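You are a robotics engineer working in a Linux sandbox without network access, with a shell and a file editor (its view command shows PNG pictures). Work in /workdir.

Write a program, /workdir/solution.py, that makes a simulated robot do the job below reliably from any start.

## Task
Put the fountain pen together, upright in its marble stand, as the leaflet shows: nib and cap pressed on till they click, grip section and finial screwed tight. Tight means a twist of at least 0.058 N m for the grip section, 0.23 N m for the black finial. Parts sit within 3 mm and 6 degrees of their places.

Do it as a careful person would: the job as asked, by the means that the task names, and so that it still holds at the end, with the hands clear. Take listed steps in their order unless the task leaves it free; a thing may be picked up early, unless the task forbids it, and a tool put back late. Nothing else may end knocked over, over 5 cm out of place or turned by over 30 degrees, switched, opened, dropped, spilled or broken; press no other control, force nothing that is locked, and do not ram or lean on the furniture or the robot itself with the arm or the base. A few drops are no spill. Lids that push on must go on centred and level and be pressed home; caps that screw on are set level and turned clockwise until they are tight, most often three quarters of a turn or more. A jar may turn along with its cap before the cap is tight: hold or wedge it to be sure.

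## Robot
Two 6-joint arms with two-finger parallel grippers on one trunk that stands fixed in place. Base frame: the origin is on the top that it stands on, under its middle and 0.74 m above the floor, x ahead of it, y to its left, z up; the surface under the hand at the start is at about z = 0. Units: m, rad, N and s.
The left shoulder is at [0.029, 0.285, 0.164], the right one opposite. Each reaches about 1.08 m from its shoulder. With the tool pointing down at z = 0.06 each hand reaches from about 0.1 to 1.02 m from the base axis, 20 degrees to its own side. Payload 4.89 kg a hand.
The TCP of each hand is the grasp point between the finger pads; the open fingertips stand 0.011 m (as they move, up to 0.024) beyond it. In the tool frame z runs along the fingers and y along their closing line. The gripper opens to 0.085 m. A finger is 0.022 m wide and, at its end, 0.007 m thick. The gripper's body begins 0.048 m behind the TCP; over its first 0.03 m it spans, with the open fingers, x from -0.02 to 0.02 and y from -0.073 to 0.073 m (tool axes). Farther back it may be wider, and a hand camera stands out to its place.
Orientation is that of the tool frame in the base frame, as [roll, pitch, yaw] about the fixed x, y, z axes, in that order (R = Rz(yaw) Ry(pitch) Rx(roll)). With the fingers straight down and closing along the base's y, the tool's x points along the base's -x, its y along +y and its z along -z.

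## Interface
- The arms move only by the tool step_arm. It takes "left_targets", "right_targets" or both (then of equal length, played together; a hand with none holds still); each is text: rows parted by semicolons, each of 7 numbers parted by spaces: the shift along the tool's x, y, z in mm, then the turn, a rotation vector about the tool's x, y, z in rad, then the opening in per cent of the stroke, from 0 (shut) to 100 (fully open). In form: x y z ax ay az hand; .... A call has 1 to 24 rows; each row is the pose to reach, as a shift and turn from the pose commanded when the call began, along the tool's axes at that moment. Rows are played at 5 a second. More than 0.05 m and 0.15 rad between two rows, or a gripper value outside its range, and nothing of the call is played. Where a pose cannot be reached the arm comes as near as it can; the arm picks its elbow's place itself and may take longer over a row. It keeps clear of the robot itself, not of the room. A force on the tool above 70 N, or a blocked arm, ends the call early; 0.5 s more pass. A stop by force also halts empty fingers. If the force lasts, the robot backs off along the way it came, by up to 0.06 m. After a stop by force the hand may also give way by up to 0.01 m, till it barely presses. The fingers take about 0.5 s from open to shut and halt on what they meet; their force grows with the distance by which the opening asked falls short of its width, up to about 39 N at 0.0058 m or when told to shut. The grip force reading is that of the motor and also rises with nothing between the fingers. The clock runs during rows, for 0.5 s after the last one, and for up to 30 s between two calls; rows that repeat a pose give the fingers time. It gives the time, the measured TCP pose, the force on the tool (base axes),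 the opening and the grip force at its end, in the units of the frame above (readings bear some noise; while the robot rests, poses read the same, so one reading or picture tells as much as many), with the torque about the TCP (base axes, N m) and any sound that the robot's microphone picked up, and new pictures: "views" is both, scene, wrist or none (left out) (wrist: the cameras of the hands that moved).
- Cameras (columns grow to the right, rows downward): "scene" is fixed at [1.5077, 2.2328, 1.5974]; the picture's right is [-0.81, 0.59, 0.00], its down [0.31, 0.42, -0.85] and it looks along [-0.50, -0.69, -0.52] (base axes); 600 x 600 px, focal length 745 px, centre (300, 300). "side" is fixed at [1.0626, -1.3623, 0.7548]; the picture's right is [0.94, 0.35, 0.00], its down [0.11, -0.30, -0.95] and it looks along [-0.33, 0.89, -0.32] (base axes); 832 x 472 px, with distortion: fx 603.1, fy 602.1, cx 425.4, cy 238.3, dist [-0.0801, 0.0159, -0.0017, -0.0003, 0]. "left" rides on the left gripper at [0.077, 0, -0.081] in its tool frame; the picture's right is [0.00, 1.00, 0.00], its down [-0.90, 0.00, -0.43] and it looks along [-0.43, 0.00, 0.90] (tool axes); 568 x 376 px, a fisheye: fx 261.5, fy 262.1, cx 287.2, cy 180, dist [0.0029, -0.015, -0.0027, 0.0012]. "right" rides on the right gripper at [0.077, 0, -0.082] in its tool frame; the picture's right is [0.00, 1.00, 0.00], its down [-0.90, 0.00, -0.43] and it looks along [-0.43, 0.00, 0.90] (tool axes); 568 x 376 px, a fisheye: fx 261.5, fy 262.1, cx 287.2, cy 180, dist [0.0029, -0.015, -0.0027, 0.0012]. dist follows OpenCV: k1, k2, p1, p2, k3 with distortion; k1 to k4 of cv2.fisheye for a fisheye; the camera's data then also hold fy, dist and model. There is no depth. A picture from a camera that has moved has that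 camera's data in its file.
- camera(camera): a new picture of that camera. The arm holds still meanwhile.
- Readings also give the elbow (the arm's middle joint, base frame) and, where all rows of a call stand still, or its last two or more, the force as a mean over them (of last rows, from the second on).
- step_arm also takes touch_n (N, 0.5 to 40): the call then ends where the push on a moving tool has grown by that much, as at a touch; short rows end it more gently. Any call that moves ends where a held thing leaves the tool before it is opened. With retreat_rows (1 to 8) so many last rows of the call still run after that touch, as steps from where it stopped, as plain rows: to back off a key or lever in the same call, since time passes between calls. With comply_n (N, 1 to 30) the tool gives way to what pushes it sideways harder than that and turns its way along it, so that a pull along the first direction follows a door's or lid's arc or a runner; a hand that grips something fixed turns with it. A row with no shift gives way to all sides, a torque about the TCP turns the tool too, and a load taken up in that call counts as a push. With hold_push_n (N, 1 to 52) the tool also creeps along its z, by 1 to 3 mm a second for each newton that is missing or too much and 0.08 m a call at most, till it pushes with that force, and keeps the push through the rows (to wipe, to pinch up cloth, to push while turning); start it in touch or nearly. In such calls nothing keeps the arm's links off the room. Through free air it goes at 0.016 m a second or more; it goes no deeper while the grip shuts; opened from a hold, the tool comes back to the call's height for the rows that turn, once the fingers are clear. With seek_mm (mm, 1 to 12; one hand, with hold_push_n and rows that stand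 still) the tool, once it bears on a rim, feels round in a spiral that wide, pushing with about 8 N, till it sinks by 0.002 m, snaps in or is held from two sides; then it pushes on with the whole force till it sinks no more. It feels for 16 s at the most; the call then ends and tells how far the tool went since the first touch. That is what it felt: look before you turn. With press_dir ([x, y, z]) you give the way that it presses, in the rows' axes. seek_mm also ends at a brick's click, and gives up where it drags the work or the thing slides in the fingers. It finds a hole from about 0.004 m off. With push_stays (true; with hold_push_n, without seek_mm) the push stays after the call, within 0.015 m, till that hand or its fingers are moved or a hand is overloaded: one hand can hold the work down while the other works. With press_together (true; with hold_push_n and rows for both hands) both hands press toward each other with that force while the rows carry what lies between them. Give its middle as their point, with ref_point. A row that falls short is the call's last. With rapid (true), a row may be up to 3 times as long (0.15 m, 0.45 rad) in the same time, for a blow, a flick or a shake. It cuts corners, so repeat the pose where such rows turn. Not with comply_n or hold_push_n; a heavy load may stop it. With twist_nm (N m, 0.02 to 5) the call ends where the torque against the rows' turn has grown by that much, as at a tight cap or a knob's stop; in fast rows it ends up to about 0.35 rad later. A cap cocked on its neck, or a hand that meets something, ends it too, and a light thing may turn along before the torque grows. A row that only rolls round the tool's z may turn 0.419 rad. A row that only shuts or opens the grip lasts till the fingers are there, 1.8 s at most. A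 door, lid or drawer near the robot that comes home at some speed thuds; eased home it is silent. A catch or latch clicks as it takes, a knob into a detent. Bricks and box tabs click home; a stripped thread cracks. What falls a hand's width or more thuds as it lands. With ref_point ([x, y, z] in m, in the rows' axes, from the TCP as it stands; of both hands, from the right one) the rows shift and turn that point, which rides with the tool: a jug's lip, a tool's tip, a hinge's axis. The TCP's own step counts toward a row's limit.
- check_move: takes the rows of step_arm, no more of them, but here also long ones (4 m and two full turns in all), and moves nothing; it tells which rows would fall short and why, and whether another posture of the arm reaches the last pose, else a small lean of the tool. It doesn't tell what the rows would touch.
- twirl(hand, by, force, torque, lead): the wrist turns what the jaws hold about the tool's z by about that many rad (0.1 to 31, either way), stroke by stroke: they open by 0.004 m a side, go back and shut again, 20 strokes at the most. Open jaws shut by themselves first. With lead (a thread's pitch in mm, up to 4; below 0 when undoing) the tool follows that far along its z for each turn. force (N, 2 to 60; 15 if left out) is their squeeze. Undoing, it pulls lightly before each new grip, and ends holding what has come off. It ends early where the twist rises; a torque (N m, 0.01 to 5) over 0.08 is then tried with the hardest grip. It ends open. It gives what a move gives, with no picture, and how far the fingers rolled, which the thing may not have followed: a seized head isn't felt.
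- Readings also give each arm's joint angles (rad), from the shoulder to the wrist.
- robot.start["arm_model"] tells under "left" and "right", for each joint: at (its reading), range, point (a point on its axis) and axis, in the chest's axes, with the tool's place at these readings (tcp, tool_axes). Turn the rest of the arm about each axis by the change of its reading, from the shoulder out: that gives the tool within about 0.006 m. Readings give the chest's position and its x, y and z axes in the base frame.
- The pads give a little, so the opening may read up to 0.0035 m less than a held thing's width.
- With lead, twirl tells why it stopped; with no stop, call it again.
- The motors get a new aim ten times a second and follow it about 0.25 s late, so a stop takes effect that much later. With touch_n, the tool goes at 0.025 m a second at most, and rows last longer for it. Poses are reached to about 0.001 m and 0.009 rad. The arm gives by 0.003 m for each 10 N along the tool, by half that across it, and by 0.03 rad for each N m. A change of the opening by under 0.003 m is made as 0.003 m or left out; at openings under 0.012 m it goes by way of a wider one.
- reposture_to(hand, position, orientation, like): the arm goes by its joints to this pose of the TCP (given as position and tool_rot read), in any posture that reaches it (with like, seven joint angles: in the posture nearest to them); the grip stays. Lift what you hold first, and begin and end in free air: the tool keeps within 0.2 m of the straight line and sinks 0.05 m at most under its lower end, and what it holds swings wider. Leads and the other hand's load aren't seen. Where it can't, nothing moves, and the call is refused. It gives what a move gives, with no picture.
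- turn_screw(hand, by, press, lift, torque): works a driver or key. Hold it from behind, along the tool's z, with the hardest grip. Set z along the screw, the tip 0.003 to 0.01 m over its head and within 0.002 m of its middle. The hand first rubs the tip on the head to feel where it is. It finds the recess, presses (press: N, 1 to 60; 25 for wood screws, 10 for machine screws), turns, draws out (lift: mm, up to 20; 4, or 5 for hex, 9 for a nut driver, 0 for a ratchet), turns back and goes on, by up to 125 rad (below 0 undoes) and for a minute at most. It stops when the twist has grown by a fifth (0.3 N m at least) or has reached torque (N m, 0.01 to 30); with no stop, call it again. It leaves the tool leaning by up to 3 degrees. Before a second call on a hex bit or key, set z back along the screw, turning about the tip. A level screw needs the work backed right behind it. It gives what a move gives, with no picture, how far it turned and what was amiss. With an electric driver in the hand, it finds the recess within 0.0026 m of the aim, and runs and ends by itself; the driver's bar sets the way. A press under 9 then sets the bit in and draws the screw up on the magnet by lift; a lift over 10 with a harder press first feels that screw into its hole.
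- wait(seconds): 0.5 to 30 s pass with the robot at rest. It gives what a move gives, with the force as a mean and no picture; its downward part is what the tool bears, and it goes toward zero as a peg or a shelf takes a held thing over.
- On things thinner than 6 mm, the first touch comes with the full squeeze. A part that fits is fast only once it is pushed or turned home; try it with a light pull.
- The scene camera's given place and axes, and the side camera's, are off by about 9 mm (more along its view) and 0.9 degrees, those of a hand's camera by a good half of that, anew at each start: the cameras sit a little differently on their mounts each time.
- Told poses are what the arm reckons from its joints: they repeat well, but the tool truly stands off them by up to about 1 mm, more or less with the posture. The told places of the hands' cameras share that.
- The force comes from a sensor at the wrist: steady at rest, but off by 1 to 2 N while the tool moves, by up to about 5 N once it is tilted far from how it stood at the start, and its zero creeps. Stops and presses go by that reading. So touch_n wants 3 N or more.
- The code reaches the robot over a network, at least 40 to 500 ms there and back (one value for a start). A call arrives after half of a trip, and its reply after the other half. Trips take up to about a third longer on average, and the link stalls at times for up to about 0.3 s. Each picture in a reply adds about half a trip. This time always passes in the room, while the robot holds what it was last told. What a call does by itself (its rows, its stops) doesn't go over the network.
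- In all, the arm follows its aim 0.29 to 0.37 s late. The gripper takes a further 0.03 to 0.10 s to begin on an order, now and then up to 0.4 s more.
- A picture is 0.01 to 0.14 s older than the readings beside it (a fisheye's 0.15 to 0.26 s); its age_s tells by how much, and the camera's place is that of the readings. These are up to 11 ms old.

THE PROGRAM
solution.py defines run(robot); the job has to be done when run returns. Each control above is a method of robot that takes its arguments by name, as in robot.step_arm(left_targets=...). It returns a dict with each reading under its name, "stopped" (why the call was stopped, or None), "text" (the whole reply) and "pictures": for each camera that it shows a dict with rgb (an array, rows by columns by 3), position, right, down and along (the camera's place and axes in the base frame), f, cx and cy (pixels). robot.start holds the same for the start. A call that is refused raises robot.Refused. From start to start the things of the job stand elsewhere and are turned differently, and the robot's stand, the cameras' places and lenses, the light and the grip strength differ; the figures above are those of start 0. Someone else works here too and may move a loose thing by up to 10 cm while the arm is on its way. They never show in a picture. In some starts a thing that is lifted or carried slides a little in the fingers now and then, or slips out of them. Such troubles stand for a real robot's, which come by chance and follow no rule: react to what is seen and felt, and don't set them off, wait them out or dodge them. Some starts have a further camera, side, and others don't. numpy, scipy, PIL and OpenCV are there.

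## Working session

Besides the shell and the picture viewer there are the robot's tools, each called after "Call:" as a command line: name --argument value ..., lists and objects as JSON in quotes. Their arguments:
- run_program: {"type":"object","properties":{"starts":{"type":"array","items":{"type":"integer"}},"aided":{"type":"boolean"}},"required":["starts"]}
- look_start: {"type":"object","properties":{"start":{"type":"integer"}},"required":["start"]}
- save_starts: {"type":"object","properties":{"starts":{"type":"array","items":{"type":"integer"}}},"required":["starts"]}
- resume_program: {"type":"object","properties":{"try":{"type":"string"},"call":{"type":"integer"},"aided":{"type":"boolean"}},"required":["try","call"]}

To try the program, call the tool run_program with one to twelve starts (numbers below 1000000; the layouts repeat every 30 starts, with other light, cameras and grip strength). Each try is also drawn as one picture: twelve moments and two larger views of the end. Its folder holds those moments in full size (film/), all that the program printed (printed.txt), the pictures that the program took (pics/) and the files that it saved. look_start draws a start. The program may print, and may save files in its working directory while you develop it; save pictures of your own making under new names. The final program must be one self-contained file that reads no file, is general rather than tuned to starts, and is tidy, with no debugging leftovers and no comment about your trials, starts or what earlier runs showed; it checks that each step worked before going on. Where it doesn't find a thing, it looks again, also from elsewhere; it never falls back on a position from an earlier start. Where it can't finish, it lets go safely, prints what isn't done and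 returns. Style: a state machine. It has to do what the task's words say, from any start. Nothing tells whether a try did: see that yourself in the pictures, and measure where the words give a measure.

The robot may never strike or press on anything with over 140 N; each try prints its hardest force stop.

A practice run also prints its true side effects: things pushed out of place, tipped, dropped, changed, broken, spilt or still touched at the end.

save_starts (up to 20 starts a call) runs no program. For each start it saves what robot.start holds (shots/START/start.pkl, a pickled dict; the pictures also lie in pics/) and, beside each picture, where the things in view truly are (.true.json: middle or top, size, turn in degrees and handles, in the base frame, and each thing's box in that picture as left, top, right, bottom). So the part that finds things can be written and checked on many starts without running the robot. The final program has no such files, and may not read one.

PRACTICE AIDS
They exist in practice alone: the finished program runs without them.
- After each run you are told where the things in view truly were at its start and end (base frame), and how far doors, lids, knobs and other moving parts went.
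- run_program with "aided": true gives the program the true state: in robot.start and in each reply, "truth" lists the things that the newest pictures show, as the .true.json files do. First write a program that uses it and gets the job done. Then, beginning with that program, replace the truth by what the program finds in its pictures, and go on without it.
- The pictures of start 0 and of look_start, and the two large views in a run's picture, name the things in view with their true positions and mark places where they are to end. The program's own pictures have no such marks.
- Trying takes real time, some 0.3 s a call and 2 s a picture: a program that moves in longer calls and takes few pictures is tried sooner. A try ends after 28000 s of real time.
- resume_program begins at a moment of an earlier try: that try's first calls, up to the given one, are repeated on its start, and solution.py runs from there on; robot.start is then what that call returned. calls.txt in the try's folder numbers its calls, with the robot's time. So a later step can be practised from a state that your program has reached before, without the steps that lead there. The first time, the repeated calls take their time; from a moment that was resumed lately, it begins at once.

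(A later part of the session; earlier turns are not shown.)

View /workdir/tmp/a.png

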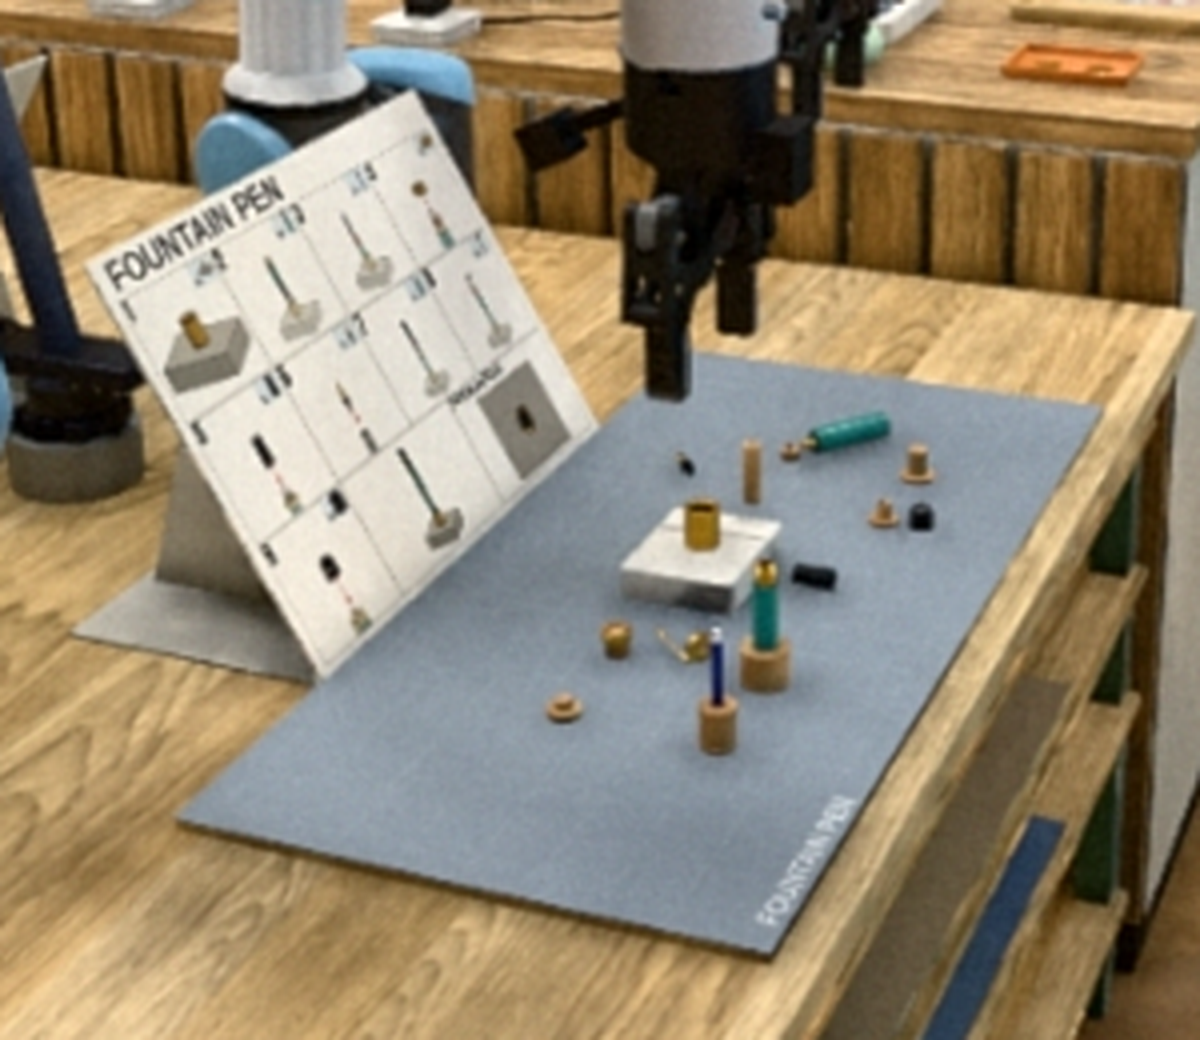

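View /workdir/tmp/b.png

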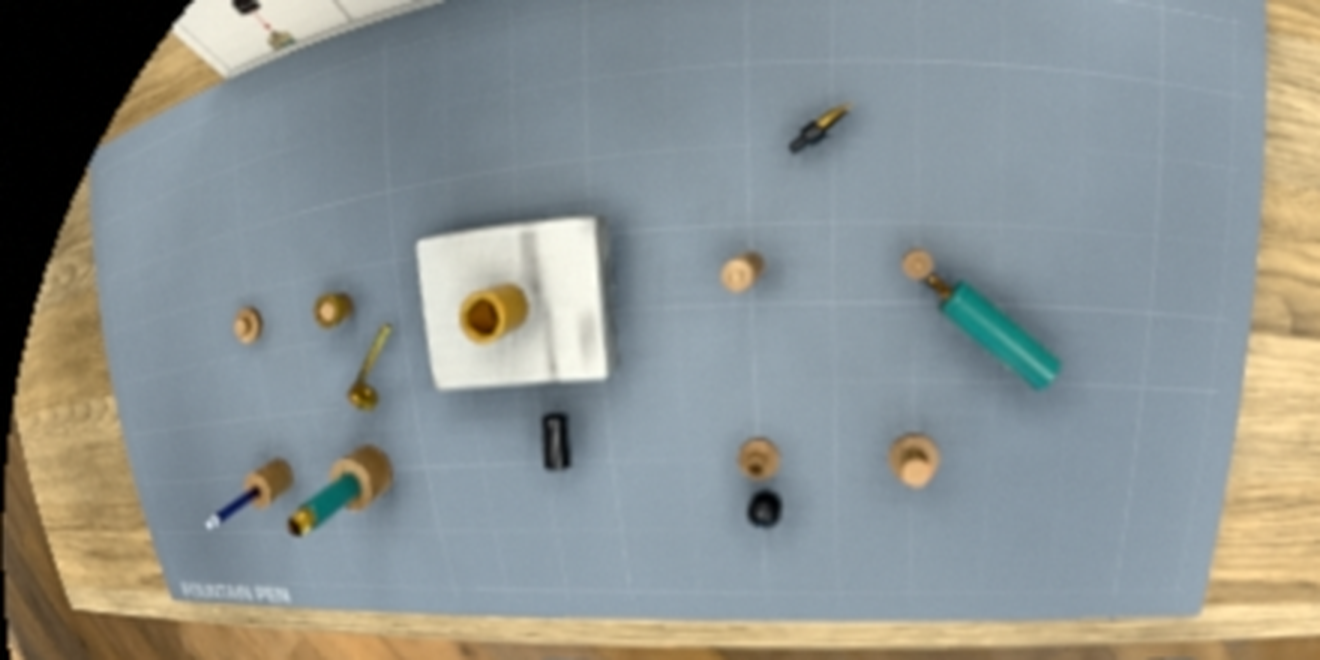

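```bash
cd /workdir && grep -E "^---|stand|clip|finial|nib|section|cap" truth.txt | tail -n +92 | cut -c1-110; grep -E "barrel|cartridge|band" truth.txt | awk '{print $1,$2,$(NF-4),$(NF-3),$(NF-2),$(NF-1)}' | sort | uniq -c
```

```text
--- 13 ['scene', 'right', 'left', 'side'] [0.623, 0.3139, 0.2581] [0.5654, -0.2105, 0.3508] [0.0, -0.0, 0.164]
   black finial           [0.613, 0.214, 0.02] [0.018, 0.018, 0.018] -78.0 16 [0.008, 0.032] {}
   gold nib               [0.685, 0.331, 0.014] [0.01, 0.01, 0.039] -36.0 90 [0.008, 0.02] {}
   grip section           [0.604, 0.051, 0.016] [0.016, 0.016, 0.028] 53.0 91 [0.007, 0.026] {}
   marble pen stand       [0.505, 0.1, 0.035] [0.1, 0.08, 0.052] 90.0 0 [0.009, 0.061] {}
   pocket clip            [0.469, 0.304, 0.018] [0.02, 0.023, 0.045] 21.0 91 [0.003, 0.033] {}
   teal pen cap           [0.454, 0.175, 0.019] [0.02, 0.02, 0.076] 6.0 90 [0.008, 0.03] {}
--- 14 ['scene', 'right', 'left', 'side'] [0.5293, 0.1863, 0.3377] [0.5747, -0.2364, 0.257] [0.0002, -0.0001, 
   black finial           [0.384, -0.04, 0.018] [0.018, 0.018, 0.018] 125.0 0 [0.009, 0.027] {}
   gold nib               [0.482, 0.257, 0.014] [0.01, 0.01, 0.039] -59.0 90 [0.008, 0.02] {}
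   grip section           [0.497, 0.106, 0.016] [0.016, 0.016, 0.028] -9.0 91 [0.007, 0.026] {}
   marble pen stand       [0.455, 0.0, 0.035] [0.1, 0.08, 0.052] 90.0 0 [0.009, 0.061] {}
   pocket clip            [0.37, 0.251, 0.018] [0.02, 0.023, 0.045] 113.0 91 [0.003, 0.033] {}
   teal pen cap           [0.555, -0.024, 0.019] [0.02, 0.02, 0.076] 140.0 90 [0.009, 0.029] {}
--- 15 ['scene', 'right', 'left', 'side'] [0.5467, 0.3263, 0.334] [0.5381, -0.1619, 0.3616] [-0.0001, -0.0001,
   black finial           [0.526, 0.365, 0.018] [0.018, 0.018, 0.018] -134.0 0 [0.009, 0.027] {}
   gold nib               [0.611, 0.321, 0.014] [0.01, 0.01, 0.039] 26.0 90 [0.008, 0.02] {}
   grip section           [0.677, 0.033, 0.016] [0.016, 0.016, 0.028] -45.0 91 [0.007, 0.026] {}
   marble pen stand       [0.505, 0.1, 0.035] [0.1, 0.08, 0.052] 90.0 0 [0.009, 0.061] {}
   pocket clip            [0.406, 0.312, 0.018] [0.02, 0.023, 0.045] 20.0 91 [0.003, 0.033] {}
   teal pen cap           [0.447, 0.315, 0.019] [0.02, 0.02, 0.076] -92.0 90 [0.008, 0.03] {}
--- 16 ['scene', 'right', 'left', 'side'] [0.6133, 0.2611, 0.2562] [0.4969, -0.2591, 0.2762] [-0.0, -0.0002, 0
   black finial           [0.457, 0.33, 0.018] [0.018, 0.018, 0.018] -54.0 0 [0.009, 0.027] {}
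   gold nib               [0.593, 0.339, 0.014] [0.01, 0.01, 0.039] -9.0 90 [0.008, 0.02] {}
   grip section           [0.455, -0.194, 0.016] [0.016, 0.016, 0.028] -32.0 91 [0.007, 0.026] {}
   marble pen stand       [0.455, 0.1, 0.035] [0.1, 0.08, 0.052] 90.0 0 [0.009, 0.061] {}
   pocket clip            [0.566, 0.153, 0.018] [0.02, 0.023, 0.045] -165.0 91 [0.003, 0.033] {}
   teal pen cap           [0.571, 0.099, 0.019] [0.02, 0.02, 0.076] -56.0 90 [0.006, 0.032] {}
--- 17 ['scene', 'right', 'left', 'side'] [0.5599, 0.0342, 0.2655] [0.4723, -0.3029, 0.2778] [-0.0, -0.0002, 0
   black finial           [0.494, 0.086, 0.018] [0.018, 0.018, 0.018] -30.0 0 [0.009, 0.027] {}
   gold nib               [0.392, -0.211, 0.014] [0.01, 0.01, 0.039] 2.0 90 [0.008, 0.02] {}
   grip section           [0.352, -0.211, 0.016] [0.016, 0.016, 0.028] -90.0 91 [0.007, 0.026] {}
   marble pen stand       [0.455, -0.1, 0.035] [0.1, 0.08, 0.052] 90.0 0 [0.009, 0.061] {}
   pocket clip            [0.448, 0.147, 0.018] [0.02, 0.023, 0.045] 150.0 91 [0.003, 0.033] {}
   teal pen cap           [0.566, 0.148, 0.019] [0.02, 0.02, 0.076] -82.0 90 [0.006, 0.032] {}
--- 18 ['scene', 'right', 'left', 'side'] [0.5607, 0.256, 0.3516] [0.5966, -0.2182, 0.2903] [-0.0, -0.0, 0.164
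   black finial           [0.551, 0.27, 0.018] [0.018, 0.018, 0.018] 0.0 0 [0.009, 0.027] {}
   gold nib               [0.678, 0.072, 0.014] [0.01, 0.01, 0.039] 61.0 90 [0.008, 0.02] {}
   grip section           [0.434, 0.053, 0.016] [0.016, 0.016, 0.028] 15.0 91 [0.007, 0.026] {}
   marble pen stand       [0.505, 0.0, 0.035] [0.1, 0.08, 0.052] 90.0 0 [0.009, 0.061] {}
   pocket clip            [0.66, 0.21, 0.018] [0.02, 0.023, 0.045] 123.0 91 [0.003, 0.033] {}
   teal pen cap           [0.423, 0.224, 0.019] [0.02, 0.02, 0.076] 7.0 90 [0.007, 0.031] {}
--- 19 ['scene', 'right', 'left', 'side'] [0.5609, 0.0191, 0.3197] [0.3625, -0.3065, 0.3479] [-0.0001, -0.0001
   black finial           [0.373, 0.122, 0.018] [0.018, 0.018, 0.018] 140.0 0 [0.009, 0.027] {}
   gold nib               [0.48, 0.193, 0.014] [0.01, 0.01, 0.039] 82.0 90 [0.008, 0.02] {}
   grip section           [0.638, -0.281, 0.016] [0.016, 0.016, 0.028] 86.0 91 [0.007, 0.026] {}
   marble pen stand       [0.455, -0.1, 0.035] [0.1, 0.08, 0.052] 90.0 0 [0.009, 0.061] {}
   pocket clip            [0.383, -0.217, 0.018] [0.02, 0.023, 0.045] -3.0 91 [0.003, 0.033] {}
   teal pen cap           [0.539, -0.091, 0.019] [0.02, 0.02, 0.076] -68.0 90 [0.006, 0.031] {}
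--- 20 ['scene', 'right', 'left', 'side'] [0.5609, 0.0127, 0.3516] [0.2671, -0.2812, 0.3008] [0.0, 0.0, 0.164]
   black finial           [0.573, -0.092, 0.018] [0.018, 0.018, 0.018] -99.0 0 [0.009, 0.027] {}
   gold nib               [0.566, 0.135, 0.014] [0.01, 0.01, 0.039] 28.0 90 [0.008, 0.02] {}
   grip section           [0.635, -0.265, 0.016] [0.016, 0.016, 0.028] 16.0 91 [0.007, 0.026] {}
   marble pen stand       [0.455, -0.1, 0.035] [0.1, 0.08, 0.052] 90.0 0 [0.009, 0.061] {}
   pocket clip            [0.601, 0.1, 0.018] [0.02, 0.023, 0.045] 27.0 91 [0.003, 0.033] {}
   teal pen cap           [0.399, -0.187, 0.019] [0.02, 0.02, 0.076] 36.0 90 [0.006, 0.032] {}
--- 21 ['scene', 'right', 'left', 'side'] [0.4974, 0.2586, 0.3318] [0.5222, -0.2051, 0.3178] [-0.0001, -0.0001
   black finial           [0.624, 0.021, 0.018] [0.018, 0.018, 0.018] 90.0 0 [0.009, 0.027] {}
   gold nib               [0.449, 0.259, 0.014] [0.01, 0.01, 0.039] 47.0 90 [0.008, 0.02] {}
   grip section           [0.544, 0.062, 0.016] [0.016, 0.016, 0.028] 87.0 91 [0.007, 0.026] {}
   marble pen stand       [0.455, 0.0, 0.035] [0.1, 0.08, 0.052] 90.0 0 [0.009, 0.061] {}
   pocket clip            [0.391, 0.003, 0.018] [0.02, 0.023, 0.045] 102.0 91 [0.003, 0.033] {}
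   teal pen cap           [0.36, 0.142, 0.019] [0.02, 0.02, 0.076] 13.0 90 [0.006, 0.031] {}
--- 22 ['scene', 'right', 'left', 'side'] [0.5491, 0.1152, 0.3296] [0.5385, -0.2866, 0.2952] [-0.0002, -0.0, 0
   black finial           [0.58, 0.012, 0.018] [0.018, 0.018, 0.018] 117.0 0 [0.009, 0.027] {}
   gold nib               [0.544, -0.162, 0.014] [0.01, 0.01, 0.039] 2.0 90 [0.008, 0.02] {}
   grip section           [0.506, -0.118, 0.016] [0.016, 0.016, 0.028] 70.0 91 [0.007, 0.026] {}
   marble pen stand       [0.455, 0.0, 0.035] [0.1, 0.08, 0.052] 90.0 0 [0.009, 0.061] {}
   pocket clip            [0.378, -0.17, 0.018] [0.02, 0.023, 0.045] -68.0 91 [0.003, 0.033] {}
   teal pen cap           [0.546, 0.093, 0.019] [0.02, 0.02, 0.076] 82.0 90 [0.006, 0.031] {}
--- 23 ['scene', 'right', 'left', 'side'] [0.5227, 0.2042, 0.327] [0.5693, -0.3115, 0.3049] [-0.0, 0.0001, 0.1
   black finial           [0.608, 0.0, 0.018] [0.018, 0.018, 0.018] -162.0 0 [0.009, 0.027] {}
   gold nib               [0.369, -0.067, 0.014] [0.01, 0.01, 0.039] -6.0 90 [0.008, 0.02] {}
   grip section           [0.379, -0.129, 0.016] [0.016, 0.016, 0.028] -27.0 91 [0.007, 0.026] {}
   marble pen stand       [0.455, 0.0, 0.035] [0.1, 0.08, 0.052] 90.0 0 [0.009, 0.061] {}
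   pocket clip            [0.592, -0.147, 0.018] [0.02, 0.023, 0.045] 146.0 91 [0.003, 0.033] {}
   teal pen cap           [0.628, 0.092, 0.019] [0.02, 0.02, 0.076] -139.0 90 [0.006, 0.032] {}
--- 24 ['scene', 'right', 'left', 'side'] [0.5327, 0.1764, 0.298] [0.5925, -0.28, 0.3384] [0.0001, 0.0001, 0.1
   black finial           [0.4, -0.052, 0.018] [0.018, 0.018, 0.018] 18.0 0 [0.009, 0.027] {}
   gold nib               [0.557, 0.071, 0.014] [0.01, 0.01, 0.039] 60.0 90 [0.008, 0.02] {}
   grip section           [0.459, -0.239, 0.016] [0.016, 0.016, 0.028] -39.0 91 [0.007, 0.026] {}
   marble pen stand       [0.505, 0.0, 0.035] [0.1, 0.08, 0.052] 90.0 0 [0.009, 0.061] {}
   pocket clip            [0.417, -0.174, 0.018] [0.02, 0.023, 0.045] 65.0 91 [0.003, 0.033] {}
   teal pen cap           [0.556, 0.153, 0.019] [0.02, 0.02, 0.076] -150.0 90 [0.007, 0.031] {}
--- 25 ['scene', 'right', 'left', 'side'] [0.5126, 0.2286, 0.2562] [0.5279, -0.1907, 0.306] [0.0001, -0.0001, 
   black finial           [0.37, -0.012, 0.018] [0.018, 0.018, 0.018] 72.0 0 [0.009, 0.027] {}
   gold nib               [0.422, 0.326, 0.014] [0.01, 0.01, 0.039] 9.0 90 [0.008, 0.02] {}
   grip section           [0.611, 0.037, 0.016] [0.016, 0.016, 0.028] 87.0 91 [0.007, 0.026] {}
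   marble pen stand       [0.455, 0.05, 0.035] [0.1, 0.08, 0.052] 90.0 0 [0.009, 0.061] {}
   pocket clip            [0.634, -0.019, 0.008] [0.02, 0.023, 0.045] -76.0 82 [-0.01, 0.026] {}
   teal pen cap           [0.372, 0.214, 0.019] [0.02, 0.02, 0.076] 76.0 90 [0.005, 0.032] {}
--- 26 ['scene', 'right', 'left', 'side'] [0.4624, 0.3173, 0.2549] [0.4627, -0.1031, 0.3611] [-0.0, -0.0001, 0
   black finial           [0.556, 0.266, 0.02] [0.018, 0.018, 0.018] 46.0 17 [0.009, 0.032] {}
   gold nib               [0.511, 0.282, 0.014] [0.01, 0.01, 0.039] 44.0 90 [0.008, 0.02] {}
   grip section           [0.524, 0.08, 0.016] [0.016, 0.016, 0.028] -17.0 91 [0.007, 0.026] {}
   marble pen stand       [0.455, 0.05, 0.035] [0.1, 0.08, 0.052] 90.0 0 [0.009, 0.061] {}
   pocket clip            [0.556, 0.005, 0.018] [0.02, 0.023, 0.045] -54.0 91 [0.003, 0.033] {}
   teal pen cap           [0.383, 0.326, 0.019] [0.02, 0.02, 0.076] 79.0 90 [0.005, 0.033] {}
--- 27 ['scene', 'right', 'left', 'side'] [0.5783, 0.1906, 0.2581] [0.4507, -0.3342, 0.2691] [-0.0001, -0.0, 0
   black finial           [0.362, 0.19, 0.018] [0.018, 0.018, 0.018] 145.0 0 [0.009, 0.027] {}
   gold nib               [0.524, 0.146, 0.014] [0.01, 0.01, 0.039] -12.0 90 [0.008, 0.02] {}
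   grip section           [0.557, -0.071, 0.016] [0.016, 0.016, 0.028] 21.0 91 [0.007, 0.026] {}
   marble pen stand       [0.455, -0.05, 0.035] [0.1, 0.08, 0.052] 90.0 0 [0.009, 0.061] {}
   pocket clip            [0.416, 0.026, 0.018] [0.02, 0.023, 0.045] 169.0 91 [0.003, 0.033] {}
   teal pen cap           [0.579, 0.015, 0.019] [0.02, 0.02, 0.076] -3.0 90 [0.005, 0.033] {}
--- 28 ['scene', 'right', 'left', 'side'] [0.5525, 0.0979, 0.3323] [0.3734, -0.2933, 0.2872] [0.0001, 0.0001, 
   black finial           [0.469, 0.228, 0.018] [0.018, 0.018, 0.018] -45.0 0 [0.009, 0.027] {}
   gold nib               [0.615, -0.224, 0.014] [0.01, 0.01, 0.039] 26.0 90 [0.008, 0.02] {}
   grip section           [0.369, -0.175, 0.016] [0.016, 0.016, 0.028] -32.0 91 [0.007, 0.026] {}
   marble pen stand       [0.455, -0.05, 0.035] [0.1, 0.08, 0.052] 90.0 0 [0.009, 0.061] {}
   pocket clip            [0.556, 0.23, 0.018] [0.02, 0.023, 0.045] -121.0 91 [0.003, 0.033] {}
   teal pen cap           [0.593, -0.091, 0.019] [0.02, 0.02, 0.076] 57.0 90 [0.006, 0.032] {}
--- 29 ['scene', 'right', 'left', 'side'] [0.6089, 0.3275, 0.3041] [0.5847, -0.1567, 0.2608] [-0.0, -0.0, 0.16
   black finial           [0.588, 0.37, 0.018] [0.018, 0.018, 0.018] -135.0 0 [0.009, 0.027] {}
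   gold nib               [0.498, 0.232, 0.014] [0.01, 0.01, 0.039] 63.0 90 [0.008, 0.02] {}
   grip section           [0.477, -0.141, 0.016] [0.016, 0.016, 0.028] 5.0 91 [0.007, 0.026] {}
   marble pen stand       [0.505, 0.1, 0.035] [0.1, 0.08, 0.052] 90.0 0 [0.009, 0.061] {}
   pocket clip            [0.451, 0.381, 0.018] [0.02, 0.023, 0.045] 2.0 91 [0.003, 0.033] {}
   teal pen cap           [0.514, 0.31, 0.019] [0.02, 0.02, 0.076] -159.0 90 [0.009, 0.029] {}
     30 gold band 90.0 0 [0.021, 0.027]
     30 ink cartridge 90.0 0 [0.013, 0.086]
     30 pen barrel 90.0 0 [0.013, 0.092]
```

Call:
look_start --start 4

```text
clock: 0.0
left_position: [0.5102, 0.2339, 0.3488]
left_tool_rot: [-3.142, 0.0, 3.142]
left_contact_force: [0.0, 0.0, 0.0]
left_wrist_torque: [0.0, 0.0, 0.0]
left_grip_width: 0.0851
left_gripper_force: 0.1
left_joint angles: [0.113, -0.056, 0.0, 1.62, 1.564, 1.571, 0.113]
left_elbow: [0.0359, 0.4161, 0.5881]
right_position: [0.548, -0.1213, 0.3548]
right_tool_rot: [-3.142, -0.002, -3.141]
right_contact_force: [0.0, 0.0, 0.0]
right_wrist_torque: [0.0, 0.0, 0.0]
right_grip_width: 0.0851
right_gripper_force: 0.1
right_joint angles: [0.312, 0.154, 0.0, 1.386, 1.538, 1.571, 0.314]
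right_elbow: [0.1189, -0.393, 0.5841]
chest position: [0.0001, 0.0001, 0.164]
chest axes: [[1.0, 0.0, 0.0], [0.0, 1.0, 0.0], [0.0, 0.0, 1.0]]
pictures: runs/003_start4/pics/000_scene.png, runs/003_start4/pics/000_right.png, runs/003_start4/pics/000_left.png, runs/003_start4/pics/000_side.png
```

```bash
cd /workdir && cat > tmp/montage.py <<'E'
import sys,json,pickle
import numpy as np
from PIL import Image
def crop_side(s):
    T={t['name']:t for t in json.load(open(f'shots/{s}/pics/000_side.true.json'))['things']}
    b=T['fountain pen board']['box']
    im=Image.open(f'shots/{s}/pics/000_side.png')
    cx,cy=(b[0]+b[2])//2,(b[1]+b[3])//2
    return im.crop((cx-150,cy-130,cx+150,cy+70)).resize((600,400),Image.LANCZOS)
ss=[int(a) for a in sys.argv[1:]]
W=Image.new('RGB',(1800,400*((len(ss)+2)//3)))
for i,s in enumerate(ss):
    W.paste(crop_side(s),(600*(i%3),400*(i//3)))
W.save('tmp/a.png')
E
python3 tmp/montage.py 1 2 3 4 5 6 13 25 26
```

```text
(no output)
```

View /workdir/tmp/a.png

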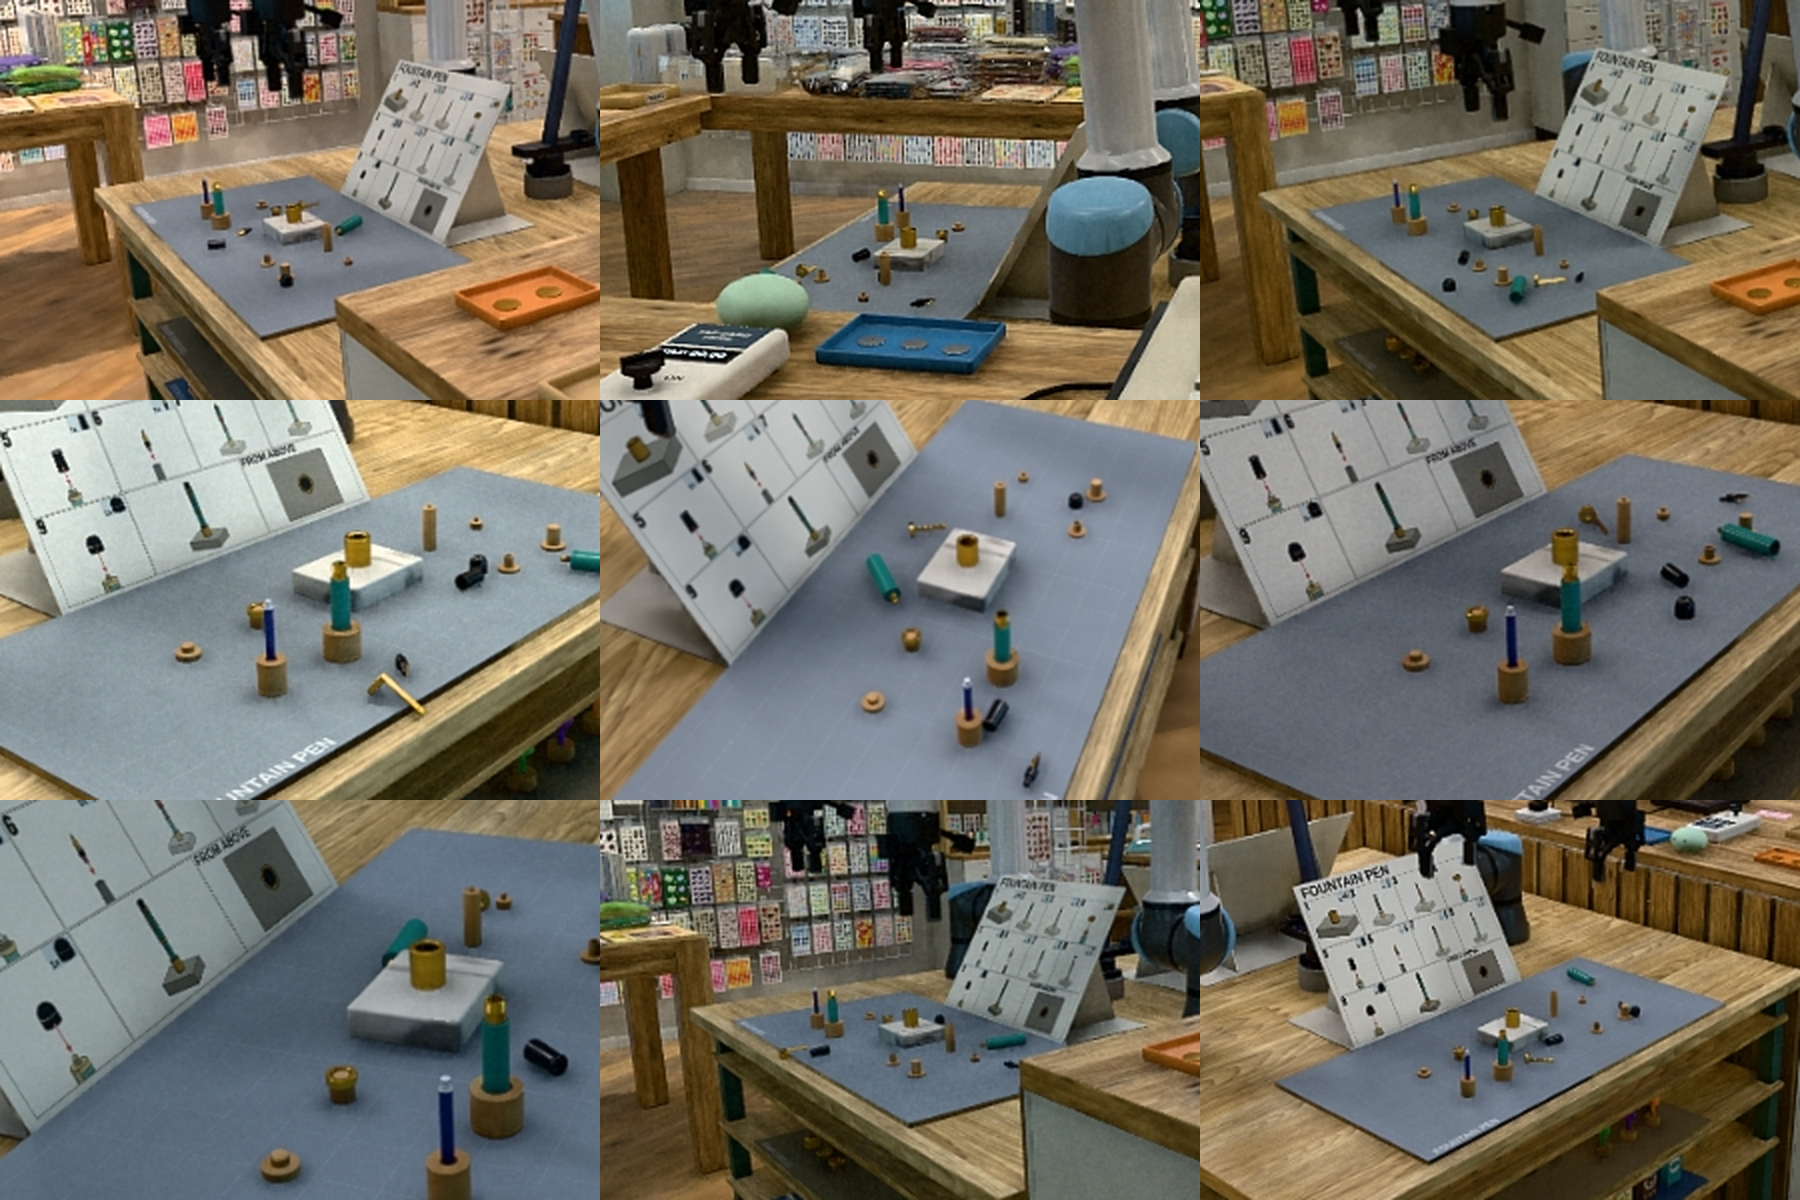

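```bash
mkdir -p /workdir/dev && cd /workdir && cat > dev/base.py <<'E'
import numpy as np, pickle, time
from scipy.spatial.transform import Rotation as Rot
np.set_printoptions(precision=4, suppress=True, linewidth=160)
DOWN = np.diag([-1.0, 1.0, -1.0])
def rv(v): return Rot.from_rotvec(np.asarray(v, float)).as_matrix()
def Rz(a): return rv([0, 0, a])
def Ry(a): return rv([0, a, 0])
def Rx(a): return rv([a, 0, 0])
def logR(R): return Rot.from_matrix(R).as_rotvec()
rad = np.radians
class Dev:
    def __init__(s, robot):
        s.robot = robot; s.r = dict(robot.start); s.open = {h: round(robot.start[h+'_grip_width']/0.085*100) if robot.start[h+'_grip_width']<0.084 else 100 for h in ('left','right')}; s.log = []
    def pose(s, h):
        return np.array(s.r[h + '_position']), Rot.from_euler('xyz', s.r[h + '_tool_rot']).as_matrix()
    def call(s, name, show=False, **kw):
        r = getattr(s.robot, name)(**kw)
        s.r.update({k: v for k, v in r.items()})
        if show: print('>>', name, {k: v for k, v in kw.items() if 'targets' not in k}, '\n', r['text'])
        elif r.get('stopped'): print('STOPPED', r['stopped'])
        return r
    def rows(s, h, path, **kw):
        p0, R0 = s.pose(h)
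        txt = ';'.join('%.2f %.2f %.2f %.4f %.4f %.4f %.1f' % (*(R0.T @ (p - p0) * 1e3), *logR(R0.T @ R), o) for p, R, o in path)
        s.open[h] = path[-1][2]
        return s.call('step_arm', **{h + '_targets': txt}, **kw)
    def goto(s, h, p, R=None, o=None, v=0.04, w=0.13, hold=0, **kw):
        p = np.array(p, float)
        p0, R0 = s.pose(h)
        R = R0 if R is None else R
        o = s.open[h] if o is None else o
        a = logR(R0.T @ R)
        n = max(1, int(np.ceil(max(np.linalg.norm(p - p0) / v, np.linalg.norm(a) / w))))
        path = [(p0 + (p - p0) * t, R0 @ rv(a * t), o) for t in np.arange(1, n + 1) / n] + [(p, R, o)] * hold
        for i in range(0, len(path), 24):
            r = s.rows(h, path[i:i + 24], **kw)
            if r.get('stopped'): break
        return r
    def pic(s, cam, tag=''):
        r = s.call('camera', camera=cam)
        s.log.append(dict(tag=tag, cam=cam, pic=r['pictures'][cam], read={k: v for k, v in s.r.items() if k not in ('pictures', 'text')}))
        return r['pictures'][cam]
    def save(s, name='log.pkl'):
        pickle.dump(s.log, open(name, 'wb'))
    def brief(s, h, tag=''):
        r = s.r
        print(tag, 't=%.1f' % r['clock'], h, r[h+'_position'], r[h+'_tool_rot'], 'F', r[h+'_contact_force'], 'T', r[h+'_wrist_torque'], 'w', r[h+'_grip_width'], r[h+'_gripper_force'], 'q', r[h+'_joint angles'], r.get('stopped') or '', r.get('sound') or '')
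E
cat > dev/e1.py <<'E'
def run(robot):
    import os, sys
    print(os.getcwd(), os.listdir('.'), os.path.exists('/workdir/dev'), sys.version, os.cpu_count())
    print([a for a in dir(robot) if not a.startswith('_')])
    d = Dev(robot)
    h = 'left'
    d.goto(h, [0.55, 0.12, 0.30], Rz(rad(90)) @ DOWN); d.brief(h)
    d.goto(h, [0.52, 0.10, 0.30], Rz(rad(175)) @ DOWN); d.brief(h)
    print(d.r['text'])
    R = Ry(rad(30)) @ Rz(rad(179)) @ DOWN
    print(R)
    for z, x in ((0.25, 0.27), (0.18, 0.31), (0.11, 0.35)):
        for y in ((0.14, 0.05, -0.05, -0.14) if z != 0.18 else (-0.14, -0.05, 0.05, 0.14)):
            d.goto(h, [x, y, z], R, hold=1); d.brief(h)
            d.pic(h, 'leaf')
    d.goto(h, [0.42, 0.0, 0.25], R, hold=1); d.brief(h)
    r = d.call('camera', show=True, camera='left')
    print(r.keys())
    d.save()
E
cat dev/base.py dev/e1.py > solution.py
python3 - <<'E'
import pickle,numpy as np
np.set_printoptions(precision=4,suppress=True)
for s in (0,1,2):
    m=pickle.load(open(f'/workdir/shots/{s}/start.pkl','rb'))['arm_model']
    for h in m: print(s,h,m[h]['at'],m[h]['point'][0],m[h]['range'])
E
```

```text
0 left [0.2241, 0.06109, 0.0, 1.6085, 1.66976, 1.57115, 0.22497] [0.06, 0.42, 0.0] [[-2.96706, 2.96706], [-1.65806, 1.95477], [0.0, 0.0], [0.03491, 2.86234], [-1.15192, 4.76475], [-2.96706, 2.96706], [-3.05433, 3.05433]]
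0 right [-0.06283, 0.18937, 0.0, 1.44042, 1.63031, 1.57115, -0.06266] [0.06, -0.42, 0.0] [[-2.96706, 2.96706], [-1.65806, 1.95477], [0.0, 0.0], [0.03491, 2.86234], [-1.15192, 4.76475], [-2.96706, 2.96706], [-3.05433, 3.05433]]
1 left [0.34488, 0.19408, 0.0, 1.49592, 1.69297, 1.56957, 0.3468] [0.06, 0.42, 0.0] [[-2.96706, 2.96706], [-1.65806, 1.95477], [0.0, 0.0], [0.03491, 2.86234], [-1.15192, 4.76475], [-2.96706, 2.96706], [-3.05433, 3.05433]]
1 right [0.00541, 0.00803, 0.0, 1.78373, 1.79141, 1.57097, 0.00576] [0.06, -0.42, 0.0] [[-2.96706, 2.96706], [-1.65806, 1.95477], [0.0, 0.0], [0.03491, 2.86234], [-1.15192, 4.76475], [-2.96706, 2.96706], [-3.05433, 3.05433]]
2 left [0.04485, 0.08482, 0.0, 1.54462, 1.63136, 1.57115, 0.04538] [0.06, 0.42, 0.0] [[-2.96706, 2.96706], [-1.65806, 1.95477], [0.0, 0.0], [0.03491, 2.86234], [-1.15192, 4.76475], [-2.96706, 2.96706], [-3.05433, 3.05433]]
2 right [-0.10612, 0.1487, 0.0, 1.60815, 1.75598, 1.57097, -0.10559] [0.06, -0.42, 0.0] [[-2.96706, 2.96706], [-1.65806, 1.95477], [0.0, 0.0], [0.03491, 2.86234], [-1.15192, 4.76475], [-2.96706, 2.96706], [-3.05433, 3.05433]]
```

```bash
cd /workdir && sed -i 's/Rz(rad(90))/Rz(rad(-90))/; s/Rz(rad(175))/Rz(rad(-175))/; s/Rz(rad(179))/Rz(rad(-179))/' dev/e1.py && cat dev/base.py dev/e1.py > solution.py
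```

```text
(no output)
```

Call:
run_program --starts '[0]' --aided true

```text
start 0: the program ran to its end; ended at 29 s after 28 calls; force stops 0; side effects: none; picture: runs/004_start0/film.png
truly, at the start (base frame, m): pen barrel middle [0.595, -0.12, 0.053], turned 90.0 degrees; ink cartridge middle [0.595, -0.2, 0.05], turned 90.0 degrees; gold band middle [0.495, -0.12, 0.024], turned 90.0 degrees; pocket clip middle [0.532, -0.096, 0.018], turned 49.0 degrees; grip section middle [0.581, 0.011, 0.016], turned 90.0 degrees; gold nib middle [0.428, 0.156, 0.014], turned 37.0 degrees; teal pen cap middle [0.525, 0.235, 0.019], turned 142.0 degrees; black finial middle [0.622, 0.122, 0.018], turned -46.0 degrees; marble pen stand middle [0.505, 0.0, 0.035], turned 90.0 degrees; fountain pen board middle [0.515, 0.0, 0.03], turned 90.0 degrees; fountain pen leaflet middle [0.239, 0.0, 0.133], turned 90.0 degrees
truly, at the end (base frame, m): pen barrel middle [0.595, -0.12, 0.053], turned 90.0 degrees; ink cartridge middle [0.595, -0.2, 0.05], turned 90.0 degrees; gold band middle [0.495, -0.12, 0.024], turned 90.0 degrees; pocket clip middle [0.532, -0.096, 0.018], turned 49.0 degrees; grip section middle [0.581, 0.011, 0.016], turned 90.0 degrees; gold nib middle [0.428, 0.156, 0.014], turned 37.0 degrees; teal pen cap middle [0.525, 0.235, 0.019], turned 142.0 degrees; black finial middle [0.622, 0.122, 0.018], turned -46.0 degrees; fountain pen leaflet middle [0.239, 0.0, 0.133], turned 90.0 degrees; marble pen stand middle [0.505, 0.0, 0.035], turned 90.0 degrees; fountain pen board middle [0.515, 0.0, 0.03], turned 90.0 degrees
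tool's z of: [0.349, -5.76]
chest position: [-0.0001, 0.0001, 0.164]
chest axes: [[1.0, 0.0, 0.0], [0.0, 1.0, 0.0], [0.0, 0.0, 1.0]]
[[ 0.8659  0.0151 -0.5   ]
 [ 0.0175 -0.9998  0.    ]
 [-0.4999 -0.0087 -0.866 ]]
 t=8.8 left [0.2702, 0.1398, 0.2513] [-3.135, 0.527, 0.018] F [0.0, -0.2, 0.4] T [0.04, -0.01, 0.01] w 0.0853 0.1 q [0.387, -0.14, 0.0, 1.908, 1.274, 1.379, -2.787]  
 t=10.5 left [0.27, 0.0497, 0.2496] [-3.133, 0.527, 0.018] F [-0.5, 0.2, 0.1] T [-0.03, -0.06, 0.03] w 0.0853 0.1 q [0.567, 0.016, 0.0, 1.777, 1.337, 1.297, -2.623]  
 t=12.1 left [0.27, -0.05, 0.2501] [-3.126, 0.522, 0.023] F [-0.5, 0.2, 0.0] T [-0.03, -0.04, 0.03] w 0.0853 0.0 q [0.724, 0.201, 0.0, 1.578, 1.368, 1.239, -2.47]  
 t=13.7 left [0.2702, -0.1402, 0.2496] [-3.126, 0.522, 0.023] F [-0.4, 0.3, 0.1] T [-0.03, -0.05, 0.03] w 0.0853 0.0 q [0.831, 0.38, 0.0, 1.353, 1.358, 1.197, -2.365]  
 t=15.3 left [0.3101, -0.14, 0.1801] [-3.138, 0.524, 0.016] F [-0.5, 0.0, 0.5] T [-0.01, -0.09, 0.02] w 0.0853 0.0 q [0.784, 0.464, 0.0, 1.408, 1.487, 1.206, -2.416]  
 t=16.9 left [0.3101, -0.0504, 0.1798] [-3.131, 0.525, 0.023] F [-0.1, -0.9, 0.5] T [0.11, -0.04, -0.05] w 0.0853 0.1 q [0.677, 0.302, 0.0, 1.632, 1.51, 1.251, -2.515]  
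 t=18.6 left [0.31, 0.0499, 0.1796] [-3.131, 0.525, 0.023] F [-0.2, -0.5, 0.5] T [0.06, -0.05, -0.03] w 0.0853 0.0 q [0.525, 0.131, 0.0, 1.836, 1.503, 1.316, -2.658]  
 t=20.2 left [0.3099, 0.1407, 0.1804] [-3.136, 0.518, 0.019] F [-0.4, -0.8, 0.2] T [0.09, -0.06, -0.05] w 0.0853 0.1 q [0.351, -0.016, 0.0, 1.983, 1.477, 1.395, -2.817]  
 t=21.8 left [0.3497, 0.1397, 0.1097] [-3.129, 0.526, 0.021] F [-0.4, -0.2, 0.5] T [0.03, -0.08, 0.01] w 0.0853 0.0 q [0.326, 0.154, 0.0, 2.002, 1.653, 1.41, -2.84]  
 t=23.4 left [0.3497, 0.0501, 0.1102] [-3.129, 0.526, 0.021] F [-0.6, 0.0, 0.3] T [0.0, -0.06, 0.01] w 0.0853 0.1 q [0.489, 0.276, 0.0, 1.855, 1.656, 1.335, -2.693]  
 t=25.1 left [0.3499, -0.0505, 0.1102] [-3.136, 0.524, 0.014] F [-0.2, 0.3, 0.2] T [-0.06, -0.03, 0.04] w 0.0853 0.1 q [0.635, 0.426, 0.0, 1.648, 1.641, 1.267, -2.56]  
 t=26.7 left [0.3503, -0.1399, 0.1096] [-3.131, 0.519, 0.017] F [-0.5, 0.6, 0.1] T [-0.08, -0.05, 0.06] w 0.0853 0.2 q [0.745, 0.578, 0.0, 1.417, 1.595, 1.23, -2.452]  
 t=28.9 left [0.4195, 0.0005, 0.2507] [-3.129, 0.527, 0.023] F [-0.4, -0.5, 0.0] T [0.06, -0.05, -0.03] w 0.0853 0.1 q [0.506, 0.354, 0.0, 1.365, 1.248, 1.325, -2.676]  
>> camera {'camera': 'left'} 
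 taken
dict_keys(['stopped', 'text', 'taken', 'truth', 'pictures'])
```

```bash
cd /workdir; ls runs/004_start0 runs/004_start0/pics | head -60; head -30 runs/004_start0/printed.txt | cut -c1-600; head -5 runs/004_start0/calls.txt | cut -c1-300
python3 - <<'E'
import pickle,numpy as np,cv2
from PIL import Image
L=pickle.load(open('/workdir/runs/004_start0/log.pkl','rb'))
# orthorectify leaflet
def proj(pic,P):
    d=P-pic['position']; x=d@pic['right']; y=d@pic['down']; z=d@pic['along']
    r=np.hypot(x,y); th=np.arctan2(r,z); k=pic['dist']; td=th*(1+k[0]*th**2+k[1]*th**4+k[2]*th**6+k[3]*th**8)
    return pic['cx']+pic['f']*td*x/r, pic['cy']+pic['fy']*td*y/r
ims=[np.rot90(l['pic']['rgb'],2) for l in L]
W=np.vstack([np.hstack([ims[i] for i in idx]) for idx in ((3,2,1),(4,5,6),(11,10,9))])
Image.fromarray(W).save('/workdir/tmp/a.png')
E
```

```text
runs/004_start0:
calls.txt
film
film.png
log.pkl
pics
printed.txt
solution.py

runs/004_start0/pics:
000_left.json
000_left.png
000_right.json
000_right.png
000_scene.json
000_scene.png
000_side.json
000_side.png
005_left.json
005_left.png
007_left.json
007_left.png
010_left.json
010_left.png
012_left.json
012_left.png
014_left.json
014_left.png
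016_left.json
016_left.png
019_left.json
019_left.png
021_left.json
021_left.png
023_left.json
023_left.png
025_left.json
025_left.png
028_left.json
028_left.png
030_left.json
030_left.png
032_left.json
032_left.png
/workdir/runs/004_start0 ['.link', 'solution.py', 'printed.txt', 'pics'] True 3.13.15 (main, Aug  5 2026, 12:25:43) [GCC 15.3.0] 2
['Refused', 'start']
 t=3.4 left [0.5504, 0.1203, 0.3005] [3.14, -0.002, 1.573] F [0.0, 0.5, -0.1] T [-0.07, 0.03, 0.0] w 0.0853 0.0 q [0.314, 0.162, 0.0, 1.513, 1.677, 1.573, -1.255]  
 t=6.5 left [0.5193, 0.1004, 0.2997] [-3.142, -0.003, 0.086] F [0.2, 0.0, 0.0] T [0.0, 0.06, -0.02] w 0.0853 0.0 q [0.367, 0.126, 0.0, 1.559, 1.686, 1.571, -2.688]  
clock: 6.5
left_position: [0.5193, 0.1004, 0.2997]
left_tool_rot: [-3.142, -0.003, 0.086]
left_contact_force: [0.2, 0.0, 0.0]
left_wrist_torque: [0.0, 0.06, -0.02]
left_grip_width: 0.0853
left_gripper_force: 0.0
left_joint angles: [0.367, 0.126, 0.0, 1.559, 1.686, 1.571, -2.688]
left_elbow: [0.107, 0.3939, 0.586]
right_position: [0.6387, -0.3226, 0.316]
right_tool_rot: [-3.141, 0.0, -3.141]
right_contact_force: [-0.2, -0.3, -0.2]
right_wrist_torque: [0.04, -0.03, -0.01]
right_grip_width: 0.0853
right_gripper_force: 0.1
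right_joint angles: [-0.063, 0.188, 0.0, 1.442, 1.63, 1.571, -0.063]
right_elbow: [0.1399, -0.4181, 0.5811]
left joints allow a turn about the tool's z of: [0.349, -5.76]
chest position: [-0.0001, 0.0001, 0.164]
chest axes: [[1.0, 0.0, 0.0], [0.0, 1.0, 0.0], [0.0, 0.0, 1.0]]
[[ 0.8659  0.0151 -0.5   ]
 [ 0.0175 -0.9998  0.    ]
 [-0.4999 -0.0087 -0.866 ]]
 t=8.8 left [0.2702, 0.1398, 0.2513] [-3.135, 0.527, 0.018] F [0.0, -0.2, 0.4] T [0.04, -0.01, 0.01] w 0.0853 0.1 q [0.387, -0.14, 0.0, 1.908, 1.274, 1.379, -2.787]  
 t=10.5 left [0.27, 0.0497, 0.2496] [-3.133, 0.527, 0.018] F [-0.5, 0.2, 0.1] T [-0.03, -0.06, 0.03] w 0.0853 0.1 q [0.567, 0.016, 0.0, 1.777, 1.337, 1.297, -2.623]  
 t=12.1 left [0.27, -0.05, 0.2501] [-3.126, 0.522, 0.023] F [-0.5, 0.2, 0.0] T [-0.03, -0.04, 0.03] w 0.0853 0.0 q [0.724, 0.201, 0.0, 1.578, 1.368, 1.239, -2.47]  
1 3.4 s step_arm
2 6.5 s step_arm
3 8.8 s step_arm
4 8.9 s camera
5 10.5 s step_arm
```

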